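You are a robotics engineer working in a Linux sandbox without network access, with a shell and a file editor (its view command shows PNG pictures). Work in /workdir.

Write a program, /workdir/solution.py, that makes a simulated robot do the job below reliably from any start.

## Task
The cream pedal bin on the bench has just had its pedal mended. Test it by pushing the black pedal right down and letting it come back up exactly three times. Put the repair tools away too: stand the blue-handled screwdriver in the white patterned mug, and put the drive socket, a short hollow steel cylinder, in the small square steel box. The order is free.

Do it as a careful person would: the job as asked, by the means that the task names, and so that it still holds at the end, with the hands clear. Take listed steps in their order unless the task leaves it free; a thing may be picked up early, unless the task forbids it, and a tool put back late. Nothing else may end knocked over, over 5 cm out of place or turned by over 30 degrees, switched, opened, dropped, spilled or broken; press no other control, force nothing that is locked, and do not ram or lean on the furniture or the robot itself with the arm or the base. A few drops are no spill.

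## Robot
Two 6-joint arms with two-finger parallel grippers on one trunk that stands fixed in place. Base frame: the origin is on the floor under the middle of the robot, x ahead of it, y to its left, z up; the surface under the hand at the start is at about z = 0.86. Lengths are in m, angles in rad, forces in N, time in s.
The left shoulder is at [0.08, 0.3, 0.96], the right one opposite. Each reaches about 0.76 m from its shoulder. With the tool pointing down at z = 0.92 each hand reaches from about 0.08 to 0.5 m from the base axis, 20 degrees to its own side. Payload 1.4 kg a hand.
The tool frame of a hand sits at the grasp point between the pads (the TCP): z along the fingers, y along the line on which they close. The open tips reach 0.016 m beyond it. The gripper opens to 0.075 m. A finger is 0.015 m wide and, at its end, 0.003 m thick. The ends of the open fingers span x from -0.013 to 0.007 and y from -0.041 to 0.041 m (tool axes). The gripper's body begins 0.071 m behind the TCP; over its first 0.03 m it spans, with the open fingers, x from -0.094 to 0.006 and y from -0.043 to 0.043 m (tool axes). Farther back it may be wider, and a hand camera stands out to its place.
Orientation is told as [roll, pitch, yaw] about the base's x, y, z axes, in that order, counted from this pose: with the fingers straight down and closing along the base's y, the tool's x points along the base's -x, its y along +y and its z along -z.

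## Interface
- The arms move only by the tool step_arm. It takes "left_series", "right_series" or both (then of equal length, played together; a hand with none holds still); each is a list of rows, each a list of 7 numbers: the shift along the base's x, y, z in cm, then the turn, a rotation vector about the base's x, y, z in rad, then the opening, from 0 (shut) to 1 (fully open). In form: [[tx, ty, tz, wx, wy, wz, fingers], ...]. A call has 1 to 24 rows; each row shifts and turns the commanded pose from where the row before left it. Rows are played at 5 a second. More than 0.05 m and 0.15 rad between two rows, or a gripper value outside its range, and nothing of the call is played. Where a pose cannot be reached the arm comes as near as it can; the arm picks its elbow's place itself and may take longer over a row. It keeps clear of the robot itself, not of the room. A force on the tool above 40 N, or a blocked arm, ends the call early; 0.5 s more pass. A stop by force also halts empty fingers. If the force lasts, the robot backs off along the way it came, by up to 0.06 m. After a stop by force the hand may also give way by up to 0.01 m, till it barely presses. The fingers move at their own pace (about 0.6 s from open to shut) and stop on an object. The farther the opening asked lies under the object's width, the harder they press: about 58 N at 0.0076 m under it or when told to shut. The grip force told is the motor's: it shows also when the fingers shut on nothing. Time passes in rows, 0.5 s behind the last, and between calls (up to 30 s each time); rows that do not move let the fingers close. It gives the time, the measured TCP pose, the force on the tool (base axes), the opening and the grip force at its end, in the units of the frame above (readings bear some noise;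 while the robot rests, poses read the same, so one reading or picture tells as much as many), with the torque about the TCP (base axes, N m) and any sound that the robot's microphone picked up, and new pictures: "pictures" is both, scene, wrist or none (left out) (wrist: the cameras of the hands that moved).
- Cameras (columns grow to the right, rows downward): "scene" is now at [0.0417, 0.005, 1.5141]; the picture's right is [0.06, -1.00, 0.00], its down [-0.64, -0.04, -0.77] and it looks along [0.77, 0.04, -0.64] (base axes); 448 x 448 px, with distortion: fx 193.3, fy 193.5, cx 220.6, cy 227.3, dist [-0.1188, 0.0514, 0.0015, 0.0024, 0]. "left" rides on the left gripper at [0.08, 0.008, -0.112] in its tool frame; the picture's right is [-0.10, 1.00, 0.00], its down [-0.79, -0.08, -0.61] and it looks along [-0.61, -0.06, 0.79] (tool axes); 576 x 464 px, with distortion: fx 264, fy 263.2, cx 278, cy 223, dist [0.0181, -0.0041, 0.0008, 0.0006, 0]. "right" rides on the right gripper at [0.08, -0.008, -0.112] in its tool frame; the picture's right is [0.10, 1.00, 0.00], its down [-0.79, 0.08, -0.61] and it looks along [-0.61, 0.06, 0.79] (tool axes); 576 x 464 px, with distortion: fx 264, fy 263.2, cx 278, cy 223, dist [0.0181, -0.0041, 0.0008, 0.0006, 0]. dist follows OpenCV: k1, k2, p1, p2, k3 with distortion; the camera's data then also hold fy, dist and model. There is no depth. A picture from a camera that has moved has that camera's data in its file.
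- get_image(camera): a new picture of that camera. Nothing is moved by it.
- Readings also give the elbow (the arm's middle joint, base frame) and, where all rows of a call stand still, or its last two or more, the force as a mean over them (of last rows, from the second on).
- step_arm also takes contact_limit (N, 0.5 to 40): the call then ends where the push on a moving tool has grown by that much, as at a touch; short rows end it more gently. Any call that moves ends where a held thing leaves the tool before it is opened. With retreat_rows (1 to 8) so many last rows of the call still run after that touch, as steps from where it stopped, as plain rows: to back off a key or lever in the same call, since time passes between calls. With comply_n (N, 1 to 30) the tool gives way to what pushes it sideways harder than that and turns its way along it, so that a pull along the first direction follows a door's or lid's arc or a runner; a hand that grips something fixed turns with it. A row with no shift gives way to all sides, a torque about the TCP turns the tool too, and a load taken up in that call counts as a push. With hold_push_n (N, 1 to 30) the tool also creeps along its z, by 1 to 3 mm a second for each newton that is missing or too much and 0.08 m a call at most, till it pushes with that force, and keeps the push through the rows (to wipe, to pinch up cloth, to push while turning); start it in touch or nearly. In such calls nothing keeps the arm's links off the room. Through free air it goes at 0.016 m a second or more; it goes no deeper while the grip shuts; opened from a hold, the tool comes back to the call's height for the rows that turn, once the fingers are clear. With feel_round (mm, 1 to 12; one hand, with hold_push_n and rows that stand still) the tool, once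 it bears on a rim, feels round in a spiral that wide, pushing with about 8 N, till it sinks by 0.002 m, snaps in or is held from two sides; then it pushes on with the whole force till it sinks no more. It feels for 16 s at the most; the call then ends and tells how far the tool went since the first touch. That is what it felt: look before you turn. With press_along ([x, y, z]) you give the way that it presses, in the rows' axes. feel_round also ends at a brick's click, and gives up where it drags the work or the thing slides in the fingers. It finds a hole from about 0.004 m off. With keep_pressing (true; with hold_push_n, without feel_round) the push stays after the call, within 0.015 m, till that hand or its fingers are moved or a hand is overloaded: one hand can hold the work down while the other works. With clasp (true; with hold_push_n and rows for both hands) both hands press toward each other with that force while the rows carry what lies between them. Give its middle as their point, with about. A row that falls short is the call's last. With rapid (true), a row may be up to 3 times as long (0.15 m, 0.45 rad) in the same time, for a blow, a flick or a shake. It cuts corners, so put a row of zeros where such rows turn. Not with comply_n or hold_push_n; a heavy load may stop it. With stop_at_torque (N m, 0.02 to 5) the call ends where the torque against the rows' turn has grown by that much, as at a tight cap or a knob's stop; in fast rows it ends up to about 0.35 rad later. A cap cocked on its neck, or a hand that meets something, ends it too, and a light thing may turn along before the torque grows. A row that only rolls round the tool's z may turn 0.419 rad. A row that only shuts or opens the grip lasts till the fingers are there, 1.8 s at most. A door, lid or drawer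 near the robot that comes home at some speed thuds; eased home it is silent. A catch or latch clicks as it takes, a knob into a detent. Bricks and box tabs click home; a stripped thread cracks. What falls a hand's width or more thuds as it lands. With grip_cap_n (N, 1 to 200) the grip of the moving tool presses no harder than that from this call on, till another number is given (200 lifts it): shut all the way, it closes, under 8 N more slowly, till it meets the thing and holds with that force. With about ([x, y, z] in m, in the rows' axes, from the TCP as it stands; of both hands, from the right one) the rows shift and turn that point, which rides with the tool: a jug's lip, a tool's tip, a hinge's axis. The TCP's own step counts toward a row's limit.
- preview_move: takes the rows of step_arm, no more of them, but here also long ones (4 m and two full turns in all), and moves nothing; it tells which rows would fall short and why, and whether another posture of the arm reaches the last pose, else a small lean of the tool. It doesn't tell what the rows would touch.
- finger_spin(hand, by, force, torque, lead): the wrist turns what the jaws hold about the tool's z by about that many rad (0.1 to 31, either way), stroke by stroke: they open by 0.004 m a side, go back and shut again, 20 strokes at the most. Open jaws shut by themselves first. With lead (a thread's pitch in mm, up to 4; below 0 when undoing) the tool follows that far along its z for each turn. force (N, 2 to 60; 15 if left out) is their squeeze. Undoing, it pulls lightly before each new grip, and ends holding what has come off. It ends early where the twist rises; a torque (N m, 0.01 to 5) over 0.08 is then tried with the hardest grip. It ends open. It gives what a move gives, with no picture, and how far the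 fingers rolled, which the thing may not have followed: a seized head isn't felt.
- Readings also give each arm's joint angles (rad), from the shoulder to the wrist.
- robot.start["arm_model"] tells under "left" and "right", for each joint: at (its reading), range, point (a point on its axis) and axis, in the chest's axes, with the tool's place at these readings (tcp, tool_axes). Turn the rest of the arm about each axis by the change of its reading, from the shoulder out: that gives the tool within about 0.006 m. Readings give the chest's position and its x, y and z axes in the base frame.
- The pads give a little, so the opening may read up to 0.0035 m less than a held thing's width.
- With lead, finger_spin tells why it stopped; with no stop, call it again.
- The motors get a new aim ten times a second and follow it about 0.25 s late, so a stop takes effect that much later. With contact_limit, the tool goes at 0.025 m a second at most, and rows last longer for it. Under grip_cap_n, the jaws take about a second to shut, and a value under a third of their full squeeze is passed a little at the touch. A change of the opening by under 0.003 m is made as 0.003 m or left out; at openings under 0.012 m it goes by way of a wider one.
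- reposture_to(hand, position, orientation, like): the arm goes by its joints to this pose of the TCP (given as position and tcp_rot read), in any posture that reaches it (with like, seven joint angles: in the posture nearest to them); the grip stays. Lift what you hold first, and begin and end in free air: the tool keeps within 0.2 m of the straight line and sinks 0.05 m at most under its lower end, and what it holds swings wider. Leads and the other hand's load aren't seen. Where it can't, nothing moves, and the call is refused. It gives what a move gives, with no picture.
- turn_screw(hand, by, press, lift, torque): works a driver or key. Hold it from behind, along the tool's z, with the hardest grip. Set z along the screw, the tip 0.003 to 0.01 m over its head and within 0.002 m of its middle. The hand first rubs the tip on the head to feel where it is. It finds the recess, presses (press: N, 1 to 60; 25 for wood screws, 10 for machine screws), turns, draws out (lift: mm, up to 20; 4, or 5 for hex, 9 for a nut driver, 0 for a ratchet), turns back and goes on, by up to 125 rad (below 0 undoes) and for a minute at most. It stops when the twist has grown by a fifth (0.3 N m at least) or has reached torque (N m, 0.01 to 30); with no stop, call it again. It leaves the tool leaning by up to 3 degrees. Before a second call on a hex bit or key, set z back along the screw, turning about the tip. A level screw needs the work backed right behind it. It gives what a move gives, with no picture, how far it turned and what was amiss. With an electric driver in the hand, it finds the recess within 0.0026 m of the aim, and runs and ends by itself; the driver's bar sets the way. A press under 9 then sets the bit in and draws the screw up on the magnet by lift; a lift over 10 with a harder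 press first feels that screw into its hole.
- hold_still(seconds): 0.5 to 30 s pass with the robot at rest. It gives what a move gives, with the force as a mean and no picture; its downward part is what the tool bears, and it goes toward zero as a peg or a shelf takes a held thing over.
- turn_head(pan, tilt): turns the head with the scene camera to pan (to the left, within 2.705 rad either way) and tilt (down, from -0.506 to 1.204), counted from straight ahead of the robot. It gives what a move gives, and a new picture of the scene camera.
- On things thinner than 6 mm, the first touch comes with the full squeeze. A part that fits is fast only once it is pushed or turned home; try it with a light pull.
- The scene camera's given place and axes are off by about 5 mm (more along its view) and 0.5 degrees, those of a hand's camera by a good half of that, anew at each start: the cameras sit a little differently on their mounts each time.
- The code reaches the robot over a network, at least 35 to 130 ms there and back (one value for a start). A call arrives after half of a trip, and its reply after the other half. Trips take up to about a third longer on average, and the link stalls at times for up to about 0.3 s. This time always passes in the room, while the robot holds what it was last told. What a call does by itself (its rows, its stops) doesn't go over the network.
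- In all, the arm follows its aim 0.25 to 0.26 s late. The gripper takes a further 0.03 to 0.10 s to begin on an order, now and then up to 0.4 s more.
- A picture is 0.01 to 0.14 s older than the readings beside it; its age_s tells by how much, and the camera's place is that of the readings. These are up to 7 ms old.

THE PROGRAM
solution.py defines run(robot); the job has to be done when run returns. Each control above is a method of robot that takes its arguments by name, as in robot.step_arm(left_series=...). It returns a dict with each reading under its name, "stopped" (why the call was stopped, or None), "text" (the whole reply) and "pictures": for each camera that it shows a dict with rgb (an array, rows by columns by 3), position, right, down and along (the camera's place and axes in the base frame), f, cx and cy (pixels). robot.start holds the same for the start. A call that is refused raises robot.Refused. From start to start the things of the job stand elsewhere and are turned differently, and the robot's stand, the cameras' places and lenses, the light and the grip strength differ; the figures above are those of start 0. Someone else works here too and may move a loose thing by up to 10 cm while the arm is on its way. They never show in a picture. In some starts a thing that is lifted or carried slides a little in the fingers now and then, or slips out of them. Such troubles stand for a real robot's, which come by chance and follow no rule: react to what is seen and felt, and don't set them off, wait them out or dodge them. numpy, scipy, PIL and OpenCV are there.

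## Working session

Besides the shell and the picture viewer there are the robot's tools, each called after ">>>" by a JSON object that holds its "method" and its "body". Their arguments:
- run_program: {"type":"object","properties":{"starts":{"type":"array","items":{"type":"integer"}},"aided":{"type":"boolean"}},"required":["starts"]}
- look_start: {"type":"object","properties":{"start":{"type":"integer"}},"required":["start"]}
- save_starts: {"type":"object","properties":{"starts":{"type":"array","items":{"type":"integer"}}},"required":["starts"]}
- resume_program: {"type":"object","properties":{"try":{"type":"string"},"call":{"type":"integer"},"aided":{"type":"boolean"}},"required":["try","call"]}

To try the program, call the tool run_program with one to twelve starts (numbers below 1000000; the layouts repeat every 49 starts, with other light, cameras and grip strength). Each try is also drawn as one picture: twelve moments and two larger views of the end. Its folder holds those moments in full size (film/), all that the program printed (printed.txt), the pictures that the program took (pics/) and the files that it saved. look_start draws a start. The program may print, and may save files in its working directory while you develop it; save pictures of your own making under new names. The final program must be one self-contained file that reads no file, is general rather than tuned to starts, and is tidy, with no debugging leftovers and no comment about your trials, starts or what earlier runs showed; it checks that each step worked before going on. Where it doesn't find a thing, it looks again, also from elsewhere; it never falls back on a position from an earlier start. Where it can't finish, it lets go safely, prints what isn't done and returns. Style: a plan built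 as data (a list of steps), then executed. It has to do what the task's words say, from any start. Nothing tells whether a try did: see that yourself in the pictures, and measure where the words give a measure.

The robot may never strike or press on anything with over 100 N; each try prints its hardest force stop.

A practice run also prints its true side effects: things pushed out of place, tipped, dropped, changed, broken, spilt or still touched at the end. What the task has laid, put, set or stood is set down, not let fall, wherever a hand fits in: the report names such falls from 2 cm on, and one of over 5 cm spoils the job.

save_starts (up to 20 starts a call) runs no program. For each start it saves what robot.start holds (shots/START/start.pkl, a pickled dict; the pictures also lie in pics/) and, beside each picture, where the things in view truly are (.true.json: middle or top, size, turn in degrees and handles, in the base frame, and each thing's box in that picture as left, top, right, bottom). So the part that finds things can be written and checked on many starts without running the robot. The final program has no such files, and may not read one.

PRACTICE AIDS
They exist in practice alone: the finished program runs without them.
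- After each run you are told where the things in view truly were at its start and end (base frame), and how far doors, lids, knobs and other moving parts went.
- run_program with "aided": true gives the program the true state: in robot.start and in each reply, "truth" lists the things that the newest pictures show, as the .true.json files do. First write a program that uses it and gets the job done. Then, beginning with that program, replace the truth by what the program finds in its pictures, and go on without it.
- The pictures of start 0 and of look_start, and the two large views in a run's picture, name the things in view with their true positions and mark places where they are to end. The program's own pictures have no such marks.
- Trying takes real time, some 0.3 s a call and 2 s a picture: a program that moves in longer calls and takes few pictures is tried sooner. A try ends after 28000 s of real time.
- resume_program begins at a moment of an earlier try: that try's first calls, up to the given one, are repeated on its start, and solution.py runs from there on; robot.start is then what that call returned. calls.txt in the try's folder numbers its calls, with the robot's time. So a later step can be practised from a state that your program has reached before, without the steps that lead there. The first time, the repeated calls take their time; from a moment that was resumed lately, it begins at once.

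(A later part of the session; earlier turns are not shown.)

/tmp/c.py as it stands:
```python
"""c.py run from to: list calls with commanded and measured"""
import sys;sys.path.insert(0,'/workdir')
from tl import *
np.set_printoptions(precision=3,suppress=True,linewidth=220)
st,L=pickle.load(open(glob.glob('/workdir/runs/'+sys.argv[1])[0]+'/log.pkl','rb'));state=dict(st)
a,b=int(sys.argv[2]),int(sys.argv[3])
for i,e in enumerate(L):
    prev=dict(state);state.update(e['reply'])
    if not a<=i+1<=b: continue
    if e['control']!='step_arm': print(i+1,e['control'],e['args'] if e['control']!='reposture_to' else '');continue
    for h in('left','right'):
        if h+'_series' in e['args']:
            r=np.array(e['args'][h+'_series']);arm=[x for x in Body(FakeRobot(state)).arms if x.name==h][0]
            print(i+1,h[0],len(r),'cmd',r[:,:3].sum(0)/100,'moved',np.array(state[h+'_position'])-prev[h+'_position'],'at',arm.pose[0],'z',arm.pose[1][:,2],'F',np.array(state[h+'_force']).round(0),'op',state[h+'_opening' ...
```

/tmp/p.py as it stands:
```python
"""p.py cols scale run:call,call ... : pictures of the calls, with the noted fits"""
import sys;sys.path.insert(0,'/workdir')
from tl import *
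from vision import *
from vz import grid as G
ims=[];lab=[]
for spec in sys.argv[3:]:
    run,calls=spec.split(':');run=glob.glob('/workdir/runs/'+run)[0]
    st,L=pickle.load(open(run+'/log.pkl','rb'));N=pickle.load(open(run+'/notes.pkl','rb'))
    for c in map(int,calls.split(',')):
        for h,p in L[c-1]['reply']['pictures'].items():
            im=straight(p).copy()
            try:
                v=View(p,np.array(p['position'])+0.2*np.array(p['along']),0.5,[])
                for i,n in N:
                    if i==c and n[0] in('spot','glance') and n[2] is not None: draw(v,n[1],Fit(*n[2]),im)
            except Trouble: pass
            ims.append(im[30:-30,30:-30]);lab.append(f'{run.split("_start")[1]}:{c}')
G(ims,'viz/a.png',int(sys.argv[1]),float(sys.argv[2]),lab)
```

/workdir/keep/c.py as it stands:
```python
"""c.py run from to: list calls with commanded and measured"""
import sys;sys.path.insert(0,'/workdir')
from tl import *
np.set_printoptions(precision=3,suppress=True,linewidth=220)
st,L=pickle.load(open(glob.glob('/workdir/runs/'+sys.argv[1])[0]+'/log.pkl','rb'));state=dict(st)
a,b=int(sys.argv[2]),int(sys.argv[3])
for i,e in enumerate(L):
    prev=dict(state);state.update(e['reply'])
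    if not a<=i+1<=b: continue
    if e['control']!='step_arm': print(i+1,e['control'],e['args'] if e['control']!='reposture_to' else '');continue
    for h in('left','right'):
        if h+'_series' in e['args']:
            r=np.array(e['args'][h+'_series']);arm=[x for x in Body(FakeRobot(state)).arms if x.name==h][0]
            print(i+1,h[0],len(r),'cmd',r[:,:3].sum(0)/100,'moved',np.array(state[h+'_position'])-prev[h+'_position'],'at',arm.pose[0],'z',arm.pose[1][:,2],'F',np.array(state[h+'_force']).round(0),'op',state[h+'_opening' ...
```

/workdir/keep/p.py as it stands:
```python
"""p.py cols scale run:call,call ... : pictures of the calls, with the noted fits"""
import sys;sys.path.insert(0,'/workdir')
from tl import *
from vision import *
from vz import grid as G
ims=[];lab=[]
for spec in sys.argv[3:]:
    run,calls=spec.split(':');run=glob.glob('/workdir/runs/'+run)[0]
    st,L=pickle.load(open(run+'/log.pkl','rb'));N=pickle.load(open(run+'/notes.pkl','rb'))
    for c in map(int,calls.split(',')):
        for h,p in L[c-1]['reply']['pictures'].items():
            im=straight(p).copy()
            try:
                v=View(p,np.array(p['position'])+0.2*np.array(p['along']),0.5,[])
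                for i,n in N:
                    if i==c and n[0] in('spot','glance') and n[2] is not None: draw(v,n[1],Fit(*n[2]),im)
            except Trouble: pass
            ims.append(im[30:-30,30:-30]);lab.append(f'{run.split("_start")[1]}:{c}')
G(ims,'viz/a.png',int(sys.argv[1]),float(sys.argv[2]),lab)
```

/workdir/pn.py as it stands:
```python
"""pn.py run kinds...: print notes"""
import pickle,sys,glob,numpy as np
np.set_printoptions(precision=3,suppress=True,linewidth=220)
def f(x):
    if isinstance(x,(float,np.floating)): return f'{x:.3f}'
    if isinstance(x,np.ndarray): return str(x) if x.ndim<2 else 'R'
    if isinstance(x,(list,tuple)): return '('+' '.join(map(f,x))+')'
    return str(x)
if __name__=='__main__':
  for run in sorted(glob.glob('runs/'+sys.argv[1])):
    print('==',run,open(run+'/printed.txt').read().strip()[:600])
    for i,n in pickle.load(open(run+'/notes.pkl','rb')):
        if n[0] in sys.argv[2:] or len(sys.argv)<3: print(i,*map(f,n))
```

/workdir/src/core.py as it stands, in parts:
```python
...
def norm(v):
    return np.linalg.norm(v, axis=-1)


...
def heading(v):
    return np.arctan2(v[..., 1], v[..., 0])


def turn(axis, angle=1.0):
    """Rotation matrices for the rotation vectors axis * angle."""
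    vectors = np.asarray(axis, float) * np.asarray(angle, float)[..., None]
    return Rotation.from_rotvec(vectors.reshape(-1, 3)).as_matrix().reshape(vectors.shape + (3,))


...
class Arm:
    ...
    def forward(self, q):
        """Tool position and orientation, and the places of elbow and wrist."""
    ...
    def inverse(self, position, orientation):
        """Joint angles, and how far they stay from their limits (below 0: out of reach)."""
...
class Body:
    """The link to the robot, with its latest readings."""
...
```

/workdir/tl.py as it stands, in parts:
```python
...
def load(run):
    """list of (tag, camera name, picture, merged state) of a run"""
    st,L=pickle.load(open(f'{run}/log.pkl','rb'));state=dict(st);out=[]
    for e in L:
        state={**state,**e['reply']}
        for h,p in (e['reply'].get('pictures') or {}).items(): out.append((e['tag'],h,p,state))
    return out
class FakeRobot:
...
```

>>> {"method": "run_program", "body": {"starts": [981,985,987,989,991,993,999,1006,1008,1012]}}

```text
start 981: the program ran to its end; ended at 185 s after 138 calls; force stops 0; side effects: none; picture: runs/039_start981/film.png
truly, at the start (base frame, m): pedal middle [0.64, -0.05, 0.899], turned to -0.0 degrees (shut 0.0, open 6.0); 70 mm blue screwdriver middle [0.405, 0.162, 0.873], turned -134.0 degrees; site mug top [0.694, 0.135, 0.866], turned 5.0 degrees; 19 mm drive socket middle [0.465, -0.283, 0.875], turned 54.0 degrees; steel back box top [0.625, -0.297, 0.863], turned -166.0 degrees; steel back box middle [0.625, -0.297, 0.872], turned -166.0 degrees; stud finder middle [0.41, 0.57, 0.874], turned -80.0 degrees; voltage pen middle [0.701, -0.388, 0.87], turned 85.0 degrees; patterned mug middle [0.713, 0.136, 0.913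], turned 5.0 degrees
truly, at the end (base frame, m): pedal middle [0.64, -0.05, 0.899], turned to -0.0 degrees (shut 0.0, open 6.0); 70 mm blue screwdriver middle [0.682, 0.14, 0.943], turned -36.0 degrees; site mug top [0.694, 0.135, 0.866], turned 5.0 degrees; 19 mm drive socket middle [0.622, -0.299, 0.879], turned 39.0 degrees; steel back box top [0.629, -0.299, 0.863], turned -165.0 degrees; stud finder middle [0.41, 0.57, 0.874], turned -80.0 degrees; line laser middle [0.53, 0.87, 0.97], turned -90.0 degrees
truly, parts that move: pedal turns from 0 (shut) to 6 (open) degrees: -0 at the start, -0 to 6.5 on the way, -0 at the end; voltage pen switch turns from 0 (shut) to 40 (open) degrees: -0 at the start, -0 to -0 on the way, -0 at the end; pedal bin lid turns from 0 (shut) to 94 (open) degrees: -0 at the start, -0 to 29 on the way, -0 at the end; wall screw slides from 0 (shut) to 20 (open) mm: 0 at the start, 0 to 0 on the way, 0 at the end; stud finder switch turns from 0 (shut) to 40 (open) degrees: -0 at the start, -0 to -0 on the way, -0 at the end
MIMIC shift socket [-0.074 -0.043  0.   ] 5
MIMIC shift box [-0.055 -0.062  0.   ] 26
MIMIC shift screwdriver [0.006 0.09  0.   ] 96
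MIMIC shift mug [-0.082  0.011  0.   ] 115
All done.

start 985: the program ran to its end; ended at 216 s after 163 calls; force stops 0; side effects: none; picture: runs/039_start985/film.png
truly, at the start (base frame, m): pedal middle [0.622, -0.15, 0.899], turned to -0.0 degrees (shut 0.0, open 6.0); 70 mm blue screwdriver middle [0.439, 0.17, 0.873], turned -41.0 degrees; site mug top [0.576, 0.036, 0.866], turned 2.0 degrees; 19 mm drive socket middle [0.5, -0.313, 0.875], turned 62.0 degrees; steel back box top [0.708, -0.346, 0.863], turned -153.0 degrees; stud finder switch middle [0.408, 0.47, 0.893], turned to -0.0 degrees (shut 0.0, open 40.0); stud finder middle [0.41, 0.47, 0.874], turned -80.0 degrees; steel back box middle [0.708, -0.346, 0.872], turned -153.0 degrees; patterned mug middle [0.595, 0.037, 0.913], turned 2.0 degrees; voltage pen middle [0.683, -0.488, 0.87], turned 85.0 degrees; voltage pen switch middle [0.678, -0.541, 0.884], turned to -0.0 degrees (shut 0.0, open 40.0); pedal bin middle [0.772, -0.15, 1.032], turned -90.0 degrees
truly, at the end (base frame, m): pedal middle [0.622, -0.15, 0.899], turned to -0.0 degrees (shut 0.0, open 6.0); 70 mm blue screwdriver middle [0.588, 0.037, 0.943], turned -162.0 degrees; 19 mm drive socket middle [0.718, -0.346, 0.879], turned 60.0 degrees; steel back box top [0.708, -0.346, 0.863], turned -153.0 degrees; extractor nozzle middle [0.351, 0.777, 0.889], turned 1.0 degrees; stud finder middle [0.41, 0.47, 0.874], turned -80.0 degrees; line laser middle [0.53, 0.77, 0.97], turned -90.0 degrees
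truly, parts that move: pedal turns from 0 (shut) to 6 (open) degrees: -0 at the start, -0 to 6.5 on the way, -0 at the end; stud finder switch turns from 0 (shut) to 40 (open) degrees: -0 at the start, -0 to -0 on the way, -0 at the end; voltage pen switch turns from 0 (shut) to 40 (open) degrees: -0 at the start, -0 to -0 on the way, -0 at the end; pedal bin lid turns from 0 (shut) to 94 (open) degrees: -0 at the start, -0 to 16.7 on the way, -0 at the end; wall screw slides from 0 (shut) to 20 (open) mm: 0 at the start, 0 to 0 on the way, 0 at the end
MIMIC shift socket [ 0.058 -0.06   0.   ] 5
MIMIC shift box [-0.026 -0.087  0.   ] 27
MIMIC shift screwdriver [0.062 0.076 0.   ] 94
MIMIC shift mug [-0.056  0.025  0.   ] 140
All done.

start 987: the program ran to its end; ended at 277 s after 207 calls; force stops 0; side effects: none; picture: runs/039_start987/film.png
truly, at the start (base frame, m): pedal middle [0.669, -0.05, 0.899], turned to -0.0 degrees (shut 0.0, open 6.0); 70 mm blue screwdriver middle [0.585, 0.156, 0.873], turned -116.0 degrees; site mug top [0.704, 0.178, 0.866], turned -20.0 degrees; 19 mm drive socket middle [0.455, -0.108, 0.875], turned 178.0 degrees; steel back box middle [0.625, -0.397, 0.872], turned 132.0 degrees; stud finder middle [0.51, 0.57, 0.874], turned -80.0 degrees; patterned mug middle [0.721, 0.172, 0.913], turned -20.0 degrees; voltage pen middle [0.73, -0.388, 0.87], turned 85.0 degrees; voltage pen switch middle [0.725, -0.441, 0.884], turned to -0.0 degrees (shut 0.0, open 40.0)
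truly, at the end (base frame, m): pedal middle [0.669, -0.05, 0.899], turned to -0.0 degrees (shut 0.0, open 6.0); 70 mm blue screwdriver middle [0.689, 0.194, 0.949], turned -58.0 degrees; site mug top [0.704, 0.178, 0.866], turned -20.0 degrees; 19 mm drive socket middle [0.629, -0.401, 0.879], turned 146.0 degrees; steel back box top [0.627, -0.398, 0.863], turned 132.0 degrees; stud finder middle [0.51, 0.57, 0.874], turned -80.0 degrees
truly, parts that move: pedal turns from 0 (shut) to 6 (open) degrees: -0 at the start, -0 to 6.5 on the way, -0 at the end; voltage pen switch turns from 0 (shut) to 40 (open) degrees: -0 at the start, -0 to -0 on the way, -0 at the end; stud finder switch turns from 0 (shut) to 40 (open) degrees: -0 at the start, -0 to -0 on the way, -0 at the end; pedal bin lid turns from 0 (shut) to 94 (open) degrees: -0 at the start, -0 to 33.1 on the way, -0 at the end; wall screw slides from 0 (shut) to 20 (open) mm: 0 at the start, 0 to 0 on the way, 0 at the end
MIMIC shift socket [ 0.034 -0.086  0.   ] 5
MIMIC shift box [0.053 0.059 0.   ] 24
put the socket in the box: the hand's camera does not see the box
MIMIC shift screwdriver [0.033 0.062 0.   ] 134
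MIMIC shift mug [-0.063  0.01   0.   ] 183
All done.

start 989: the program ran to its end; ended at 179 s after 137 calls; force stops 0; side effects: none; picture: runs/039_start989/film.png
truly, at the start (base frame, m): pedal middle [0.6, -0.042, 0.899], turned to -0.0 degrees (shut 0.0, open 6.0); 70 mm blue screwdriver middle [0.422, 0.263, 0.873], turned 105.0 degrees; site mug top [0.638, 0.29, 0.866], turned -20.0 degrees; 19 mm drive socket middle [0.422, -0.104, 0.875], turned 17.0 degrees; steel back box top [0.539, -0.221, 0.863], turned -135.0 degrees; steel back box middle [0.539, -0.221, 0.872], turned -135.0 degrees; voltage pen middle [0.661, -0.38, 0.87], turned 85.0 degrees; patterned mug middle [0.656, 0.284, 0.913], turned -20.0 degrees; pedal bin middle [0.75, -0.042, 1.032], turned -90.0 degrees
truly, at the end (base frame, m): pedal middle [0.6, -0.042, 0.899], turned to -0.0 degrees (shut 0.0, open 6.0); 70 mm blue screwdriver middle [0.625, 0.288, 0.943], turned 21.0 degrees; 19 mm drive socket middle [0.536, -0.218, 0.879], turned -1.0 degrees; steel back box top [0.539, -0.221, 0.863], turned -135.0 degrees; stud finder middle [0.51, 0.62, 0.874], turned -80.0 degrees; extractor nozzle middle [0.451, 0.927, 0.889], turned 1.0 degrees
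truly, parts that move: pedal turns from 0 (shut) to 6 (open) degrees: -0 at the start, -0 to 6.5 on the way, -0 at the end; pedal bin lid turns from 0 (shut) to 94 (open) degrees: -0 at the start, -0 to 31.8 on the way, -0 at the end; stud finder switch turns from 0 (shut) to 40 (open) degrees: -0 at the start, -0 to -0 on the way, -0 at the end; voltage pen switch turns from 0 (shut) to 40 (open) degrees: -0 at the start, -0 to -0 on the way, -0 at the end; wall screw slides from 0 (shut) to 20 (open) mm: 0 at the start, 0 to 0 on the way, 0 at the end
MIMIC shift socket [0.066 0.    0.   ] 5
MIMIC shift box [ 0.04  -0.051  0.   ] 25
MIMIC shift screwdriver [0.058 0.018 0.   ] 95
MIMIC shift mug [0.04  0.083 0.   ] 113
All done.

start 991: the program ran to its end; ended at 207 s after 163 calls; force stops 0; side effects: none; picture: runs/039_start991/film.png
truly, at the start (base frame, m): pedal middle [0.6, 0.014, 0.899], turned to -0.0 degrees (shut 0.0, open 6.0); 70 mm blue screwdriver middle [0.457, 0.154, 0.873], turned -11.0 degrees; site mug top [0.716, 0.327, 0.866], turned -58.0 degrees; 19 mm drive socket middle [0.434, -0.036, 0.875], turned -180.0 degrees; steel back box top [0.462, -0.159, 0.863], turned -101.0 degrees; steel back box middle [0.462, -0.159, 0.872], turned -101.0 degrees; voltage pen middle [0.661, -0.324, 0.87], turned 85.0 degrees; stud finder middle [0.51, 0.57, 0.874], turned -80.0 degrees; patterned mug middle [0.726, 0.311, 0.913], turned -58.0 degrees
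truly, at the end (base frame, m): pedal middle [0.6, 0.014, 0.899], turned to -0.0 degrees (shut 0.0, open 6.0); 70 mm blue screwdriver middle [0.705, 0.321, 0.942], turned 29.0 degrees; site mug top [0.716, 0.327, 0.866], turned -58.0 degrees; 19 mm drive socket middle [0.467, -0.164, 0.879], turned 178.0 degrees; steel back box top [0.465, -0.163, 0.863], turned -101.0 degrees; stud finder middle [0.51, 0.57, 0.874], turned -80.0 degrees; extractor nozzle middle [0.451, 0.877, 0.889], turned 1.0 degrees
truly, parts that move: pedal turns from 0 (shut) to 6 (open) degrees: -0 at the start, -0 to 6.5 on the way, -0 at the end; pedal bin lid turns from 0 (shut) to 94 (open) degrees: -0 at the start, -0 to 29.8 on the way, -0 at the end; stud finder switch turns from 0 (shut) to 40 (open) degrees: -0 at the start, -0 to -0 on the way, -0 at the end; voltage pen switch turns from 0 (shut) to 40 (open) degrees: -0 at the start, -0 to -0 on the way, -0 at the end; wall screw slides from 0 (shut) to 20 (open) mm: 0 at the start, 0 to 0 on the way, 0 at the end
MIMIC shift socket [0.062 0.033 0.   ] 5
MIMIC shift box [ 0.024 -0.078  0.   ] 25
MIMIC shift screwdriver [0.088 0.008 0.   ] 96
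MIMIC shift mug [ 0.01  -0.073  0.   ] 141
All done.

start 993: the program ran to its end; ended at 221 s after 164 calls; force stops 0; side effects: none; picture: runs/039_start993/film.png
truly, at the start (base frame, m): pedal middle [0.6, 0.07, 0.899], turned to -0.0 degrees (shut 0.0, open 6.0); 70 mm blue screwdriver middle [0.465, 0.305, 0.873], turned 101.0 degrees; site mug top [0.566, 0.276, 0.866], turned 77.0 degrees; 19 mm drive socket middle [0.53, -0.054, 0.875], turned 100.0 degrees; steel back box top [0.491, -0.139, 0.863], turned 152.0 degrees; patterned mug middle [0.57, 0.294, 0.913], turned 77.0 degrees; steel back box middle [0.491, -0.139, 0.872], turned 152.0 degrees; voltage pen middle [0.661, -0.268, 0.87], turned 85.0 degrees; stud finder middle [0.51, 0.57, 0.874], turned -80.0 degrees; pedal bin middle [0.75, 0.07, 1.032], turned -90.0 degrees
truly, at the end (base frame, m): pedal middle [0.6, 0.07, 0.899], turned to -0.0 degrees (shut 0.0, open 6.0); 70 mm blue screwdriver middle [0.577, 0.269, 0.943], turned 148.0 degrees; 19 mm drive socket middle [0.485, -0.138, 0.879], turned 83.0 degrees; steel back box top [0.491, -0.139, 0.863], turned 152.0 degrees; stud finder middle [0.51, 0.57, 0.874], turned -80.0 degrees; extractor nozzle middle [0.451, 0.877, 0.889], turned 1.0 degrees
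truly, parts that move: pedal turns from 0 (shut) to 6 (open) degrees: -0 at the start, -0 to 6.5 on the way, -0 at the end; pedal bin lid turns from 0 (shut) to 94 (open) degrees: -0 at the start, -0 to 22.1 on the way, -0 at the end; voltage pen switch turns from 0 (shut) to 40 (open) degrees: -0 at the start, -0 to -0 on the way, -0 at the end; stud finder switch turns from 0 (shut) to 40 (open) degrees: -0 at the start, -0 to -0 on the way, -0 at the end; wall screw slides from 0 (shut) to 20 (open) mm: 0 at the start, 0 to 0 on the way, 0 at the end
MIMIC shift socket [ 0.065 -0.073  0.   ] 5
MIMIC shift box [-0.027 -0.064  0.   ] 24
MIMIC shift screwdriver [ 0.042 -0.08   0.   ] 94
MIMIC shift mug [0.069 0.018 0.   ] 141
All done.

start 999: the program ran to its end; ended at 112 s after 73 calls; force stops 0; side effects: 19 mm drive socket is still touched; picture: runs/039_start999/film.png
truly, at the start (base frame, m): pedal middle [0.75, -0.037, 0.899], turned to -0.0 degrees (shut 0.0, open 6.0); 70 mm blue screwdriver middle [0.578, 0.166, 0.873], turned 114.0 degrees; 19 mm drive socket middle [0.68, -0.014, 0.875], turned 146.0 degrees; steel back box top [0.582, -0.279, 0.863], turned 85.0 degrees; steel back box middle [0.582, -0.279, 0.872], turned 85.0 degrees; patterned mug middle [0.643, 0.345, 0.913], turned 102.0 degrees; stud finder middle [0.66, 0.62, 0.874], turned -80.0 degrees; voltage pen middle [0.811, -0.375, 0.87], turned 85.0 degrees; voltage pen switch middle [0.806, -0.428, 0.884], turned to -0.0 degrees (shut 0.0, open 40.0)
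truly, at the end (base frame, m): pedal middle [0.75, -0.037, 0.899], turned to -0.0 degrees (shut 0.0, open 6.0); 70 mm blue screwdriver middle [0.578, 0.166, 0.873], turned 114.0 degrees; 19 mm drive socket middle [0.617, -0.341, 0.941], turned 107.0 degrees; steel back box top [0.582, -0.279, 0.863], turned 85.0 degrees; steel back box middle [0.582, -0.279, 0.872], turned 85.0 degrees; voltage pen middle [0.811, -0.375, 0.87], turned 85.0 degrees; voltage pen switch middle [0.806, -0.428, 0.884], turned to -0.0 degrees (shut 0.0, open 40.0); pedal bin middle [0.9, -0.037, 1.032], turned -90.0 degrees
truly, parts that move: pedal turns from 0 (shut) to 6 (open) degrees: -0 at the start, -0 to -0 on the way, -0 at the end; voltage pen switch turns from 0 (shut) to 40 (open) degrees: -0 at the start, -0 to -0 on the way, -0 at the end; pedal bin lid turns from 0 (shut) to 94 (open) degrees: -0 at the start, -0 to -0 on the way, -0 at the end
MIMIC shift socket [-0.095  0.019  0.   ] 5
put the socket in the box: no hand can grasp the socket
MIMIC shift box [ 0.076 -0.065  0.   ] 29
put the socket in the box: the hand's camera does not see the box
put the socket in the box: there is no place to set the socket down
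put the socket in the box: there is no place to set the socket down
put the socket in the box: there is no place to set the socket down
first press of the pedal: there is no place to set the socket down
first press of the pedal: there is no place to set the socket down
first press of the pedal: there is no place to set the socket down
second press of the pedal: there is no place to set the socket down
second press of the pedal: there is no place to set the socket down
second press of the pedal: there is no place to set the socket down
third press of the pedal: there is no place to set the socket down
third press of the pedal: there is no place to set the socket down
third press of the pedal: there is no place to set the socket down
stand the screwdriver in the mug: there is no place to set the socket down
stand the screwdriver in the mug: there is no place to set the socket down
stand the screwdriver in the mug: there is no place to set the socket down
stand the screwdriver in the mug: there is no place to set the socket down
stand the screwdriver in the mug: there is no place to set the socket down
take the hands away: there is no place to set the socket down
take the hands away: there is no place to set the socket down
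take the hands away: there is no place to set the socket down
Not done: put the socket in the box; first press of the pedal; second press of the pedal; third press of the pedal; stand the screwdriver in the mug; take the hands away

start 1006: the program ran to its end; ended at 193 s after 141 calls; force stops 1, the hardest at 40 N; side effects: none; picture: runs/039_start1006/film.png
truly, at the start (base frame, m): pedal middle [0.449, 0.47, 0.899], turned to -0.0 degrees (shut 0.0, open 6.0); 70 mm blue screwdriver middle [0.233, 0.498, 0.873], turned -150.0 degrees; site mug top [0.295, 0.769, 0.866], turned -51.0 degrees; 19 mm drive socket middle [0.484, 0.337, 0.875], turned 130.0 degrees; steel back box top [0.525, 0.15, 0.863], turned 51.0 degrees; patterned mug middle [0.307, 0.754, 0.913], turned -51.0 degrees; stud finder switch middle [-0.008, 0.798, 0.893], turned to -0.0 degrees (shut 0.0, open 40.0); stud finder middle [-0.007, 0.799, 0.874], turned -35.0 degrees; pedal bin middle [0.555, 0.576, 1.032], turned -45.0 degrees
truly, at the end (base frame, m): pedal middle [0.514, 0.419, 0.899], turned to -0.0 degrees (shut 0.0, open 6.0); 70 mm blue screwdriver middle [0.308, 0.768, 0.942], turned 166.0 degrees; site mug top [0.295, 0.769, 0.866], turned -51.0 degrees; 19 mm drive socket middle [0.525, 0.148, 0.879], turned 79.0 degrees; steel back box top [0.525, 0.15, 0.863], turned 51.0 degrees; stud finder middle [-0.007, 0.799, 0.874], turned -35.0 degrees
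truly, parts that move: pedal turns from 0 (shut) to 6 (open) degrees: -0 at the start, -0 to 6.5 on the way, -0 at the end; stud finder switch turns from 0 (shut) to 40 (open) degrees: -0 at the start, -0 to -0 on the way, -0 at the end; pedal bin lid turns from 0 (shut) to 94 (open) degrees: -0 at the start, -0 to 27.3 on the way, -0 at the end; voltage pen switch turns from 0 (shut) to 40 (open) degrees: -0 at the start, -0 to -0 on the way, -0 at the end; wall screw slides from 0 (shut) to 20 (open) mm: 0 at the start, 0 to 0 on the way, 0 at the end
MIMIC shift socket [ 0.057 -0.046  0.   ] 5
put the socket in the box: stopped in row 19 (left hand): the arm was blocked (forearm on something outside); the commanded pose is now the measured one
MIMIC shift box [0.024 0.057 0.   ] 27
third press of the pedal: stopped in row 17 (left hand): the force on the tool passed its limit at 40 N (the readings are from after the stop); the commanded pose is now the measured one
MIMIC shift screwdriver [-0.061 -0.043  0.   ] 99
MIMIC shift mug [ 0.063 -0.07   0.   ] 117
All done.

start 1008: the program ran to its end; ended at 196 s after 140 calls; force stops 0; side effects: none; picture: runs/039_start1008/film.png
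truly, at the start (base frame, m): pedal middle [0.635, -0.05, 0.899], turned to -0.0 degrees (shut 0.0, open 6.0); 70 mm blue screwdriver middle [0.469, 0.124, 0.873], turned -178.0 degrees; 19 mm drive socket middle [0.62, -0.149, 0.875], turned -35.0 degrees; steel back box top [0.536, -0.268, 0.863], turned 165.0 degrees; steel back box middle [0.536, -0.268, 0.872], turned 165.0 degrees; patterned mug middle [0.514, 0.262, 0.913], turned 169.0 degrees; stud finder middle [0.46, 0.57, 0.874], turned -80.0 degrees; voltage pen middle [0.696, -0.388, 0.87], turned 85.0 degrees
truly, at the end (base frame, m): pedal middle [0.635, -0.05, 0.899], turned to -0.0 degrees (shut 0.0, open 6.0); 70 mm blue screwdriver middle [0.544, 0.256, 0.943], turned 168.0 degrees; 19 mm drive socket middle [0.54, -0.266, 0.879], turned -43.0 degrees; steel back box top [0.536, -0.268, 0.863], turned 165.0 degrees; stud finder middle [0.46, 0.57, 0.874], turned -80.0 degrees; extractor nozzle middle [0.401, 0.877, 0.889], turned 1.0 degrees; patterned mug middle [0.514, 0.262, 0.913], turned 169.0 degrees
truly, parts that move: pedal turns from 0 (shut) to 6 (open) degrees: -0 at the start, -0 to 6.5 on the way, -0 at the end; pedal bin lid turns from 0 (shut) to 94 (open) degrees: -0 at the start, -0 to 20.3 on the way, -0 at the end; voltage pen switch turns from 0 (shut) to 40 (open) degrees: -0 at the start, -0 to -0 on the way, -0 at the end; wall screw slides from 0 (shut) to 20 (open) mm: 0 at the start, 0 to 0 on the way, 0 at the end
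MIMIC shift socket [-0.078  0.011  0.   ] 5
put the socket in the box: the hand's camera does not see the socket
MIMIC shift box [ 0.028 -0.055  0.   ] 29
MIMIC shift screwdriver [-0.068 -0.05   0.   ] 98
MIMIC shift mug [0.001 0.061 0.   ] 117
All done.

start 1012: the program ran to its end; ended at 207 s after 160 calls; force stops 0; side effects: none; picture: runs/039_start1012/film.png
truly, at the start (base frame, m): pedal middle [0.6, 0.004, 0.899], turned to -0.0 degrees (shut 0.0, open 6.0); 70 mm blue screwdriver middle [0.433, 0.204, 0.873], turned -94.0 degrees; 19 mm drive socket middle [0.412, 0.006, 0.875], turned 36.0 degrees; steel back box top [0.488, -0.201, 0.863], turned -8.0 degrees; steel back box middle [0.488, -0.201, 0.872], turned -8.0 degrees; patterned mug middle [0.535, 0.294, 0.913], turned 96.0 degrees; voltage pen middle [0.661, -0.334, 0.87], turned 85.0 degrees; stud finder middle [0.51, 0.57, 0.874], turned -80.0 degrees
truly, at the end (base frame, m): pedal middle [0.6, 0.004, 0.899], turned to -0.0 degrees (shut 0.0, open 6.0); 70 mm blue screwdriver middle [0.55, 0.277, 0.943], turned 167.0 degrees; 19 mm drive socket middle [0.489, -0.203, 0.879], turned 19.0 degrees; steel back box top [0.488, -0.201, 0.863], turned -8.0 degrees; stud finder middle [0.51, 0.57, 0.874], turned -80.0 degrees; extractor nozzle middle [0.451, 0.877, 0.889], turned 1.0 degrees; patterned mug middle [0.535, 0.294, 0.913], turned 96.0 degrees
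truly, parts that move: pedal turns from 0 (shut) to 6 (open) degrees: -0 at the start, -0 to 6.5 on the way, -0 at the end; pedal bin lid turns from 0 (shut) to 94 (open) degrees: -0 at the start, -0 to 30.4 on the way, -0 at the end; stud finder switch turns from 0 (shut) to 40 (open) degrees: -0 at the start, -0 to -0 on the way, -0 at the end; voltage pen switch turns from 0 (shut) to 40 (open) degrees: -0 at the start, -0 to -0 on the way, -0 at the end
MIMIC shift socket [ 0.057 -0.026  0.   ] 5
MIMIC shift box [ 0.049 -0.037  0.   ] 24
MIMIC shift screwdriver [ 0.064 -0.068  0.   ] 95
MIMIC shift mug [ 0.06  -0.016  0.   ] 137
All done.
```

```bash
cd /workdir; python /tmp/c.py '039_start1006' 1 14 | cut -c1-230; python pn.py '039_start1006' glance | grep -i pedal | head -12; python /tmp/c.py '039_start1006' 85 100 | cut -c1-230; cat runs/039_start1006/calls.txt | head -12 | cut -c1-200; ls runs/039_start1006/film
```

```text
1 l 2 cmd [-0.   -0.    0.08] moved [ 0.    -0.003  0.074] at [0.189 0.625 0.966] z [-0.004  0.005 -1.   ] F [-1. -0. -2.] op 0.0749  
1 r 2 cmd [0.   0.   0.08] moved [-0.    -0.     0.073] at [ 0.397 -0.303  0.958] z [-0.016 -0.009 -1.   ] F [ 1.  0. -2.] op 0.0749  
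2 l 17 cmd [-0.331 -0.076  0.038] moved [-0.332 -0.072  0.044] at [-0.143  0.553  1.01 ] z [-0.204  0.257 -0.944] F [-2.  2. -1.] op 0.0749  
2 r 17 cmd [-0.179 -0.279  0.046] moved [-0.18  -0.277  0.049] at [ 0.217 -0.58   1.007] z [ 0.156 -0.289 -0.944] F [ 1. -2.  2.] op 0.0749  
3 turn_head {'pan': 0.674, 'tilt': 0.85}
4 get_image {'camera': 'scene'}
5 get_image {'camera': 'scene'}
6 l 24 cmd [ 0.68  -0.256 -0.04 ] moved [ 0.455 -0.096 -0.018] at [0.312 0.457 0.991] z [-0.169  0.029 -0.985] F [ 2. -0.  1.] op 0.05 stopped in row 19 (left hand): the arm was blocked 
7 hold_still {'seconds': 1.5}
8 l 1 cmd [0.019 0.009 0.013] moved [0.012 0.006 0.01 ] at [0.324 0.463 1.001] z [-0.121  0.058 -0.991] F [-7. -5. -6.] op 0.05  
9 reposture_to 
10 l 14 cmd [-0.466  0.089  0.009] moved [-0.466  0.089  0.008] at [-0.142  0.552  1.008] z [-0.211  0.256 -0.943] F [-2.  1.  0.] op 0.05  
11 get_image {'camera': 'scene'}
12 l 19 cmd [ 0.628 -0.224 -0.04 ] moved [ 0.623 -0.226 -0.038] at [0.481 0.326 0.97 ] z [ 0.251  0.235 -0.939] F [-5. -0. -2.] op 0.05  
13 get_image {'camera': 'left'}
14 l 4 cmd [ 0.002  0.002 -0.05 ] moved [ 0.005  0.002 -0.046] at [0.487 0.328 0.924] z [ 0.262  0.235 -0.936] F [-0. -0.  1.] op 0.05  
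third press of the pedal: stopped in row 17 (left hand): the force on the tool passed its limit at 40 N (the readings are from after the stop); the commanded pose is now the measured one
4 glance pedal (0.489 [0.464 0.475 0.904] R 0)
5 glance pedal (0.492 [0.464 0.475 0.904] R 0)
11 glance pedal (0.463 [0.53  0.424 0.904] R 0)
99 glance pedal (0.468 [0.53  0.424 0.904] R 0)
117 glance pedal (0.463 [0.53  0.424 0.904] R 0)
85 l 5 cmd [ 0.005  0.007 -0.04 ] moved [ 0.005  0.007 -0.04 ] at [0.51  0.408 0.933] z [ 0.336  0.251 -0.908] F [ 0. -0.  2.] op 0.0  
86 l 2 cmd [-0.    -0.    -0.006] moved [ 0.001 -0.    -0.006] at [0.51  0.408 0.927] z [ 0.337  0.253 -0.907] F [ 0. -0.  2.] op 0.0  
87 l 2 cmd [-0.    -0.    -0.006] moved [ 0.     0.    -0.006] at [0.51  0.408 0.921] z [ 0.336  0.251 -0.908] F [0. 0. 3.] op 0.0  
88 l 2 cmd [-0.    -0.    -0.006] moved [ 0.     0.    -0.001] at [0.51  0.408 0.92 ] z [ 0.337  0.253 -0.907] F [4. 0. 6.] op 0.0  
89 l 2 cmd [-0.     0.    -0.006] moved [ 0.     0.    -0.001] at [0.511 0.408 0.919] z [ 0.337  0.264 -0.904] F [ 4. -2.  9.] op 0.0  
90 l 1 cmd [-0.     0.     0.007] moved [ 0.    -0.     0.001] at [0.511 0.408 0.92 ] z [ 0.337  0.264 -0.904] F [ 3. -1.  5.] op 0.0  
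91 get_image {'camera': 'left'}
92 l 24 cmd [-0.008 -0.011 -0.047] moved [ 0.001  0.002 -0.027] at [0.512 0.41  0.893] z [ 0.343  0.287 -0.894] F [ 2. -0.  2.] op 0.0 stopped in row 17 (left hand): the force on the to click
93 hold_still {'seconds': 1.5}
94 l 4 cmd [-0.012 -0.01   0.068] moved [-0.015 -0.013  0.055] at [0.497 0.397 0.949] z [ 0.321  0.27  -0.908] F [ 2.  1. -2.] op 0.0  
95 reposture_to 
96 l 24 cmd [-0.619  0.17   0.087] moved [-0.62   0.172  0.092] at [-0.123  0.569  1.04 ] z [-0.236  0.365 -0.901] F [0. 1. 3.] op 0.0  
97 l 2 cmd [-0.02  -0.015 -0.025] moved [-0.019 -0.015 -0.025] at [-0.142  0.554  1.015] z [-0.214  0.278 -0.937] F [ 3. -2. -1.] op 0.0  
98 get_image {'camera': 'scene'}
99 get_image {'camera': 'scene'}
100 l 16 cmd [ 0.38  -0.061 -0.042] moved [ 0.377 -0.066 -0.048] at [0.235 0.488 0.967] z [-0.006 -0.005 -1.   ] F [-1. -1. -1.] op 0.05  
1 1.0 s step_arm
2 5.0 s step_arm
3 6.1 s turn_head
4 6.2 s get_image
5 10.4 s get_image
6 16.9 s step_arm
7 19.0 s hold_still
8 19.8 s step_arm
9 20.6 s reposture_to
10 24.1 s step_arm
11 24.2 s get_image
12 30.7 s step_arm
00_0s.png
01_10s.png
02_31s.png
03_46s.png
04_63s.png
05_85s.png
06_88s.png
07_108s.png
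08_122s.png
09_133s.png
10_167s.png
11_193s.png
```

View /workdir/runs/039_start1006/film.png

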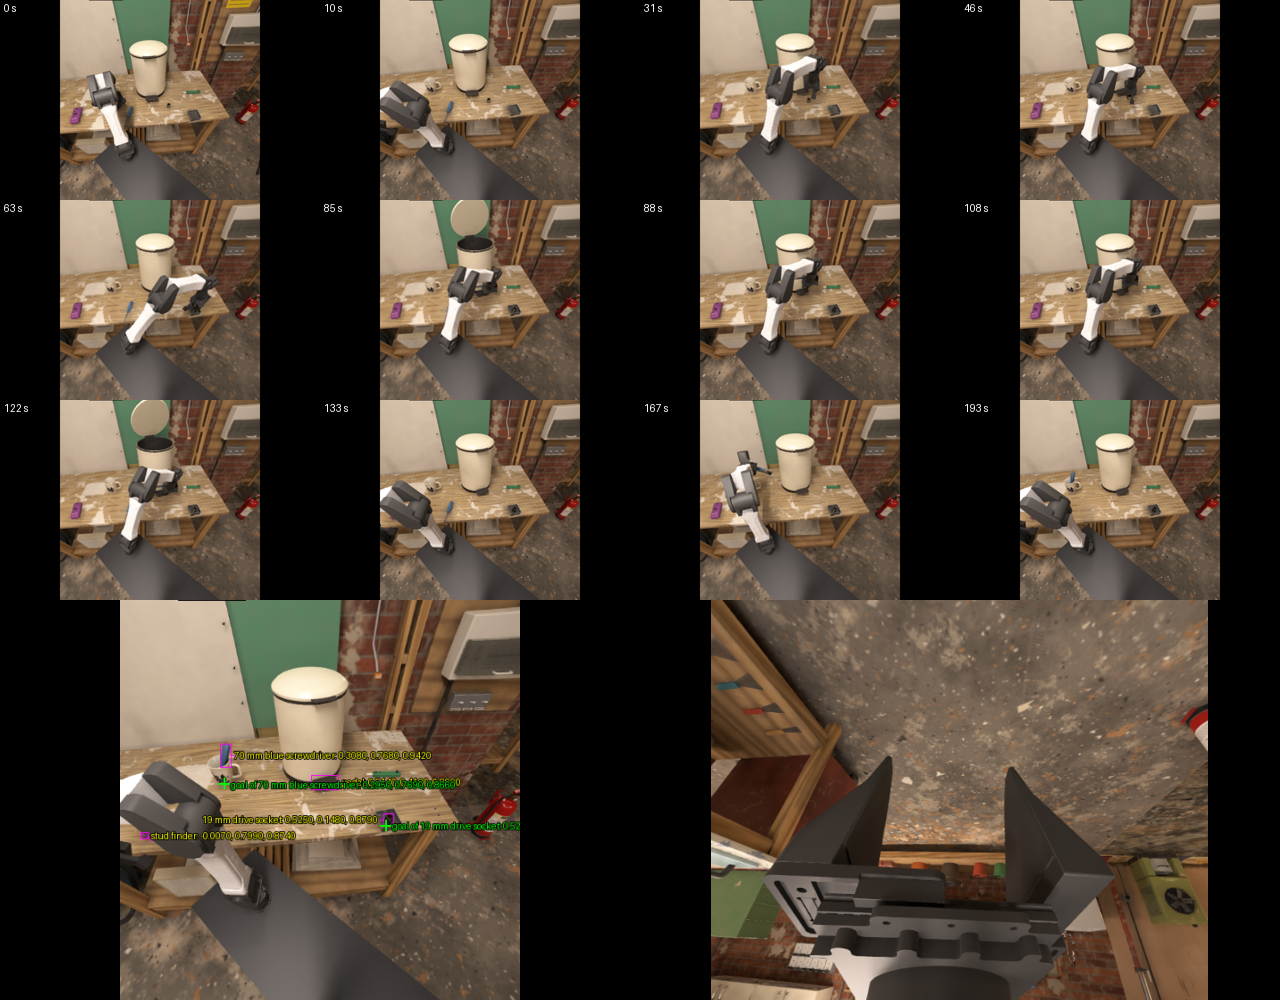

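```bash
cd /workdir; cat > /tmp/k1.py <<'E'
import sys;sys.path.insert(0,'/workdir')
from tl import *
np.set_printoptions(precision=3,suppress=True,linewidth=220)
st,L=pickle.load(open('/workdir/runs/039_start1006/log.pkl','rb'));state=dict(st)
for e in L[:5]: state.update(e['reply'])
arm=Body(FakeRobot(state)).arms[0];p,R=arm.pose
b0=np.array([0.555,0.576]);b1=b0+[0.065,-0.051]
for k,r in enumerate(L[5]['args']['left_series']):
    p=p+np.array(r[:3])/100;R=turn(np.array(r[3:6]))@R;q=arm.inverse(p,R)[0];_,_,el,w=arm.forward(q)
    print(k+1,p,R[:,2],'q',q.round(2),'el',el,'wr',w,'d',(norm(w[:2]-b0)-0.125).round(3),(norm(w[:2]-b1)-0.125).round(3))
print(L[5]['reply']['text'])
E
python /tmp/k1.py; python pn.py 039_start1006 choice | head -8; grep -l "blocked" runs/*/printed.txt
```

```text
1 [-0.12   0.555  0.991] [-0.123  0.177 -0.976] q [-2.19  0.12  1.64  1.17  1.57 -0.  ] el [0.031 0.342 1.222] wr [-0.115  0.547  1.235] d 0.545 0.61
2 [-0.097  0.554  0.975] [-0.052  0.085 -0.995] q [-2.12  0.18  1.64  1.23  1.57  0.  ] el [0.025 0.356 1.22 ] wr [-0.108  0.571  1.219] d 0.538 0.604
3 [-0.075  0.551  0.961] [ 0.008 -0.016 -1.   ] q [-2.06  0.24  1.64  1.29  1.57  0.01] el [0.021 0.372 1.217] wr [-0.098  0.594  1.201] d 0.528 0.596
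4 [-0.053  0.546  0.95 ] [ 0.055 -0.123 -0.991] q [-2.    0.29  1.64  1.35  1.57  0.01] el [0.02  0.388 1.213] wr [-0.085  0.615  1.183] d 0.516 0.586
5 [-0.033  0.54   0.942] [ 0.087 -0.234 -0.968] q [-1.94  0.35  1.64  1.41  1.57  0.02] el [0.02  0.404 1.208] wr [-0.07   0.635  1.163] d 0.503 0.574
6 [-0.014  0.532  0.935] [ 0.106 -0.345 -0.932] q [-1.88  0.41  1.63  1.47  1.58  0.03] el [0.022 0.42  1.202] wr [-0.053  0.653  1.144] d 0.488 0.56
7 [0.01  0.537 0.936] [ 0.067 -0.379 -0.923] q [-1.78  0.43  1.62  1.49  1.58  0.04] el [0.033 0.428 1.2  ] wr [-0.017  0.668  1.141] d 0.454 0.527
8 [0.04 0.55 0.94] [ 0.004 -0.354 -0.935] q [-1.64  0.43  1.59  1.49  1.59  0.05] el [0.051 0.429 1.2  ] wr [0.032 0.676 1.15 ] d 0.407 0.482
9 [0.073 0.558 0.945] [-0.051 -0.319 -0.946] q [-1.51  0.42  1.56  1.49  1.6   0.06] el [0.068 0.428 1.201] wr [0.082 0.677 1.158] d 0.358 0.433
10 [0.107 0.562 0.95 ] [-0.097 -0.276 -0.956] q [-1.38  0.42  1.53  1.49  1.61  0.07] el [0.084 0.425 1.201] wr [0.132 0.671 1.167] d 0.308 0.384
11 [0.143 0.56  0.955] [-0.132 -0.227 -0.965] q [-1.24  0.42  1.5   1.49  1.62  0.08] el [0.101 0.42  1.202] wr [0.181 0.658 1.176] d 0.258 0.333
12 [0.179 0.554 0.961] [-0.156 -0.173 -0.973] q [-1.11  0.41  1.47  1.49  1.63  0.1 ] el [0.116 0.413 1.202] wr [0.228 0.638 1.185] d 0.208 0.283
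13 [0.216 0.542 0.966] [-0.167 -0.117 -0.979] q [-0.97  0.41  1.44  1.49  1.64  0.11] el [0.13  0.403 1.202] wr [0.271 0.612 1.194] d 0.161 0.234
14 [0.251 0.525 0.973] [-0.167 -0.062 -0.984] q [-0.84  0.4   1.41  1.49  1.65  0.12] el [0.143 0.392 1.203] wr [0.311 0.58  1.203] d 0.119 0.189
15 [0.284 0.503 0.979] [-0.155 -0.009 -0.988] q [-0.7   0.4   1.38  1.49  1.66  0.14] el [0.153 0.379 1.203] wr [0.346 0.543 1.212] d 0.087 0.15
16 [0.314 0.475 0.986] [-0.131  0.039 -0.991] q [-0.57  0.39  1.35  1.49  1.67  0.15] el [0.162 0.365 1.204] wr [0.375 0.501 1.221] d 0.07 0.122
17 [0.341 0.442 0.993] [-0.098  0.08  -0.992] q [-0.43  0.39  1.32  1.49  1.69  0.16] el [0.169 0.35  1.204] wr [0.397 0.455 1.23 ] d 0.073 0.108
18 [0.363 0.406 1.   ] [-0.057  0.113 -0.992] q [-0.3   0.39  1.29  1.49  1.7   0.17] el [0.174 0.335 1.205] wr [0.413 0.408 1.239] d 0.095 0.113
19 [0.388 0.375 1.002] [ 0.003  0.125 -0.992] q [-0.19  0.41  1.24  1.47  1.69  0.17] el [0.182 0.323 1.203] wr [0.427 0.369 1.243] d 0.118 0.123
20 [0.428 0.361 0.994] [ 0.091  0.106 -0.99 ] q [-0.14  0.48  1.16  1.4   1.66  0.13] el [0.201 0.32  1.194] wr [0.447 0.354 1.237] d 0.122 0.118
21 [0.466 0.343 0.985] [ 0.177  0.078 -0.981] q [-0.09  0.55  1.08  1.32  1.63  0.09] el [0.218 0.314 1.184] wr [0.466 0.337 1.229] d 0.131 0.119
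22 [0.503 0.322 0.977] [ 0.259  0.043 -0.965] q [-0.04  0.63  1.    1.25  1.6   0.05] el [0.235 0.307 1.174] wr [0.483 0.318 1.22 ] d 0.143 0.124
23 [0.538 0.297 0.969] [ 0.337  0.    -0.942] q [0.01 0.7  0.91 1.18 1.57 0.01] el [0.251 0.299 1.161] wr [0.498 0.297 1.21 ] d 0.16 0.133
24 [0.538 0.297 0.969] [ 0.337  0.    -0.942] q [0.01 0.7  0.91 1.18 1.57 0.01] el [0.251 0.299 1.161] wr [0.498 0.297 1.21 ] d 0.16 0.133
t: 16.9
left_position: [0.3122, 0.4565, 0.9913]
left_tcp_rot: [0.129, 0.115, 0.679]
left_force: [1.9, -0.2, 1.4]
left_ft_torque: [0.0, 0.02, 0.01]
left_opening: 0.05
left_finger_force: 0.1
left_joint angles: [-0.518, 0.391, 0.0, 1.344, 1.541, 1.681, 0.161]
left_elbow: [0.165, 0.3599, 1.2042]
right_position: [0.2167, -0.5798, 1.0068]
right_tcp_rot: [-0.005, -0.335, -1.061]
right_force: [-0.8, 1.0, -0.5]
right_ft_torque: [-0.02, 0.02, -0.01]
right_opening: 0.0749
right_finger_force: 0.1
right_joint angles: [-1.058, 0.047, 0.0, 1.667, 1.094, 1.578, 0.003]
right_elbow: [0.0761, -0.3282, 1.224]
left joints allow a turn about the tool's z of: [2.269, -1.92]
the left forearm leant on something, up to 18 N
chest position: [-0.0002, 0.0001, 0.9601]
chest axes: [[1.0, -0.0001, 0.0], [0.0001, 1.0, 0.0], [0.0, 0.0, 1.0]]
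head pan, tilt: [0.674, 0.85]
stops so far: 1
stopped in row 19 (left hand): the arm was blocked (forearm on something outside); the commanded pose is now the measured one
== runs/039_start1006 MIMIC shift socket [ 0.057 -0.046  0.   ] 5
put the socket in the box: stopped in row 19 (left hand): the arm was blocked (forearm on something outside); the commanded pose is now the measured one
MIMIC shift box [0.024 0.057 0.   ] 27
third press of the pedal: stopped in row 17 (left hand): the force on the tool passed its limit at 40 N (the readings are from after the stop); the commanded pose is now the measured one
MIMIC shift screwdriver [-0.061 -0.043  0.   ] 99
MIMIC shift mug [ 0.063 -0.07   0.   ] 117
All done.
5 choice socket (0.105 left [0.554 0.296 0.881] R)
runs/008_start0/printed.txt
runs/009_start0/printed.txt
runs/010_start0/printed.txt
runs/010_start34/printed.txt
runs/011_start0/printed.txt
runs/012_start30/printed.txt
runs/012_start46/printed.txt
runs/012_start95/printed.txt
runs/013_start30/printed.txt
runs/014_start30/printed.txt
runs/017_start32/printed.txt
runs/018_start19/printed.txt
runs/018_start32/printed.txt
runs/021_start25/printed.txt
runs/021_start29/printed.txt
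runs/021_start41/printed.txt
runs/021_start43/printed.txt
runs/024_start43/printed.txt
runs/039_start1006/printed.txt
```

```bash
cd /workdir; python - <<'E'
import sys;sys.path.insert(0,'/workdir')
from tl import *
np.set_printoptions(precision=3,suppress=True,linewidth=220)
N=pickle.load(open('runs/039_start1006/notes.pkl','rb'))
for i,n in N:
    if n[0] in('glance','spot') and n[1]=='pedal': ax=n[2][2]@X;print(i,n[0],n[2][1],np.degrees(heading(ax)).round(1),'bin',n[2][1]-0.15*ax)
E
grep -h "leant\|blocked" runs/0[23]*/printed.txt | sort | uniq -c; python - <<'E'
import pickle,glob
for r in sorted(glob.glob('/workdir/runs/03*/log.pkl')):
    st,L=pickle.load(open(r,'rb'))
    for i,e in enumerate(L):
        for l in e['reply'].get('text','').splitlines():
            if 'leant' in l or 'touch' in l or 'struck' in l or 'hit' in l: print(r[14:-8],i+1,l)
E
export OMP_NUM_THREADS=1; python /tmp/p.py 2 1.5 '039_start1006:5,11'
```

```text
4 glance [0.464 0.475 0.904] -135.5 bin [0.571 0.58  0.904]
5 glance [0.464 0.475 0.904] -135.6 bin [0.571 0.58  0.904]
11 glance [0.53  0.424 0.904] -119.8 bin [0.604 0.554 0.904]
47 spot [0.518 0.417 0.904] -118.3 bin [0.589 0.549 0.9  ]
49 spot [0.516 0.419 0.905] -119.1 bin [0.589 0.55  0.898]
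65 spot [0.519 0.416 0.902] -119.2 bin [0.592 0.547 0.899]
67 spot [0.517 0.419 0.903] -118.9 bin [0.589 0.55  0.898]
82 spot [0.519 0.415 0.903] -118.9 bin [0.592 0.547 0.899]
84 spot [0.518 0.417 0.903] -118.9 bin [0.59  0.548 0.898]
99 glance [0.53  0.424 0.904] -119.9 bin [0.605 0.554 0.904]
117 glance [0.53  0.424 0.904] -119.9 bin [0.605 0.554 0.904]
      1 first press of the pedal: stopped in row 12 (right hand): the arm was blocked (hand on something outside); the commanded pose is now the measured one
      1 first press of the pedal: stopped in row 18 (left hand): the arm was blocked (hand on something outside); the commanded pose is now the measured one
      2 first press of the pedal: stopped in row 18 (right hand): the arm was blocked (hand on something outside); the commanded pose is now the measured one
      1 first press of the pedal: stopped in row 24 (right hand): the arm was blocked (hand on something outside); the commanded pose is now the measured one
      1 put the socket in the box: stopped in row 19 (left hand): the arm was blocked (forearm on something outside); the commanded pose is now the measured one
039_start1006 6 the left forearm leant on something, up to 18 N
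039_start1006 8 the left forearm leant on something, up to 11 N
039_start1006 9 the left forearm leant on something, up to 8 N
```

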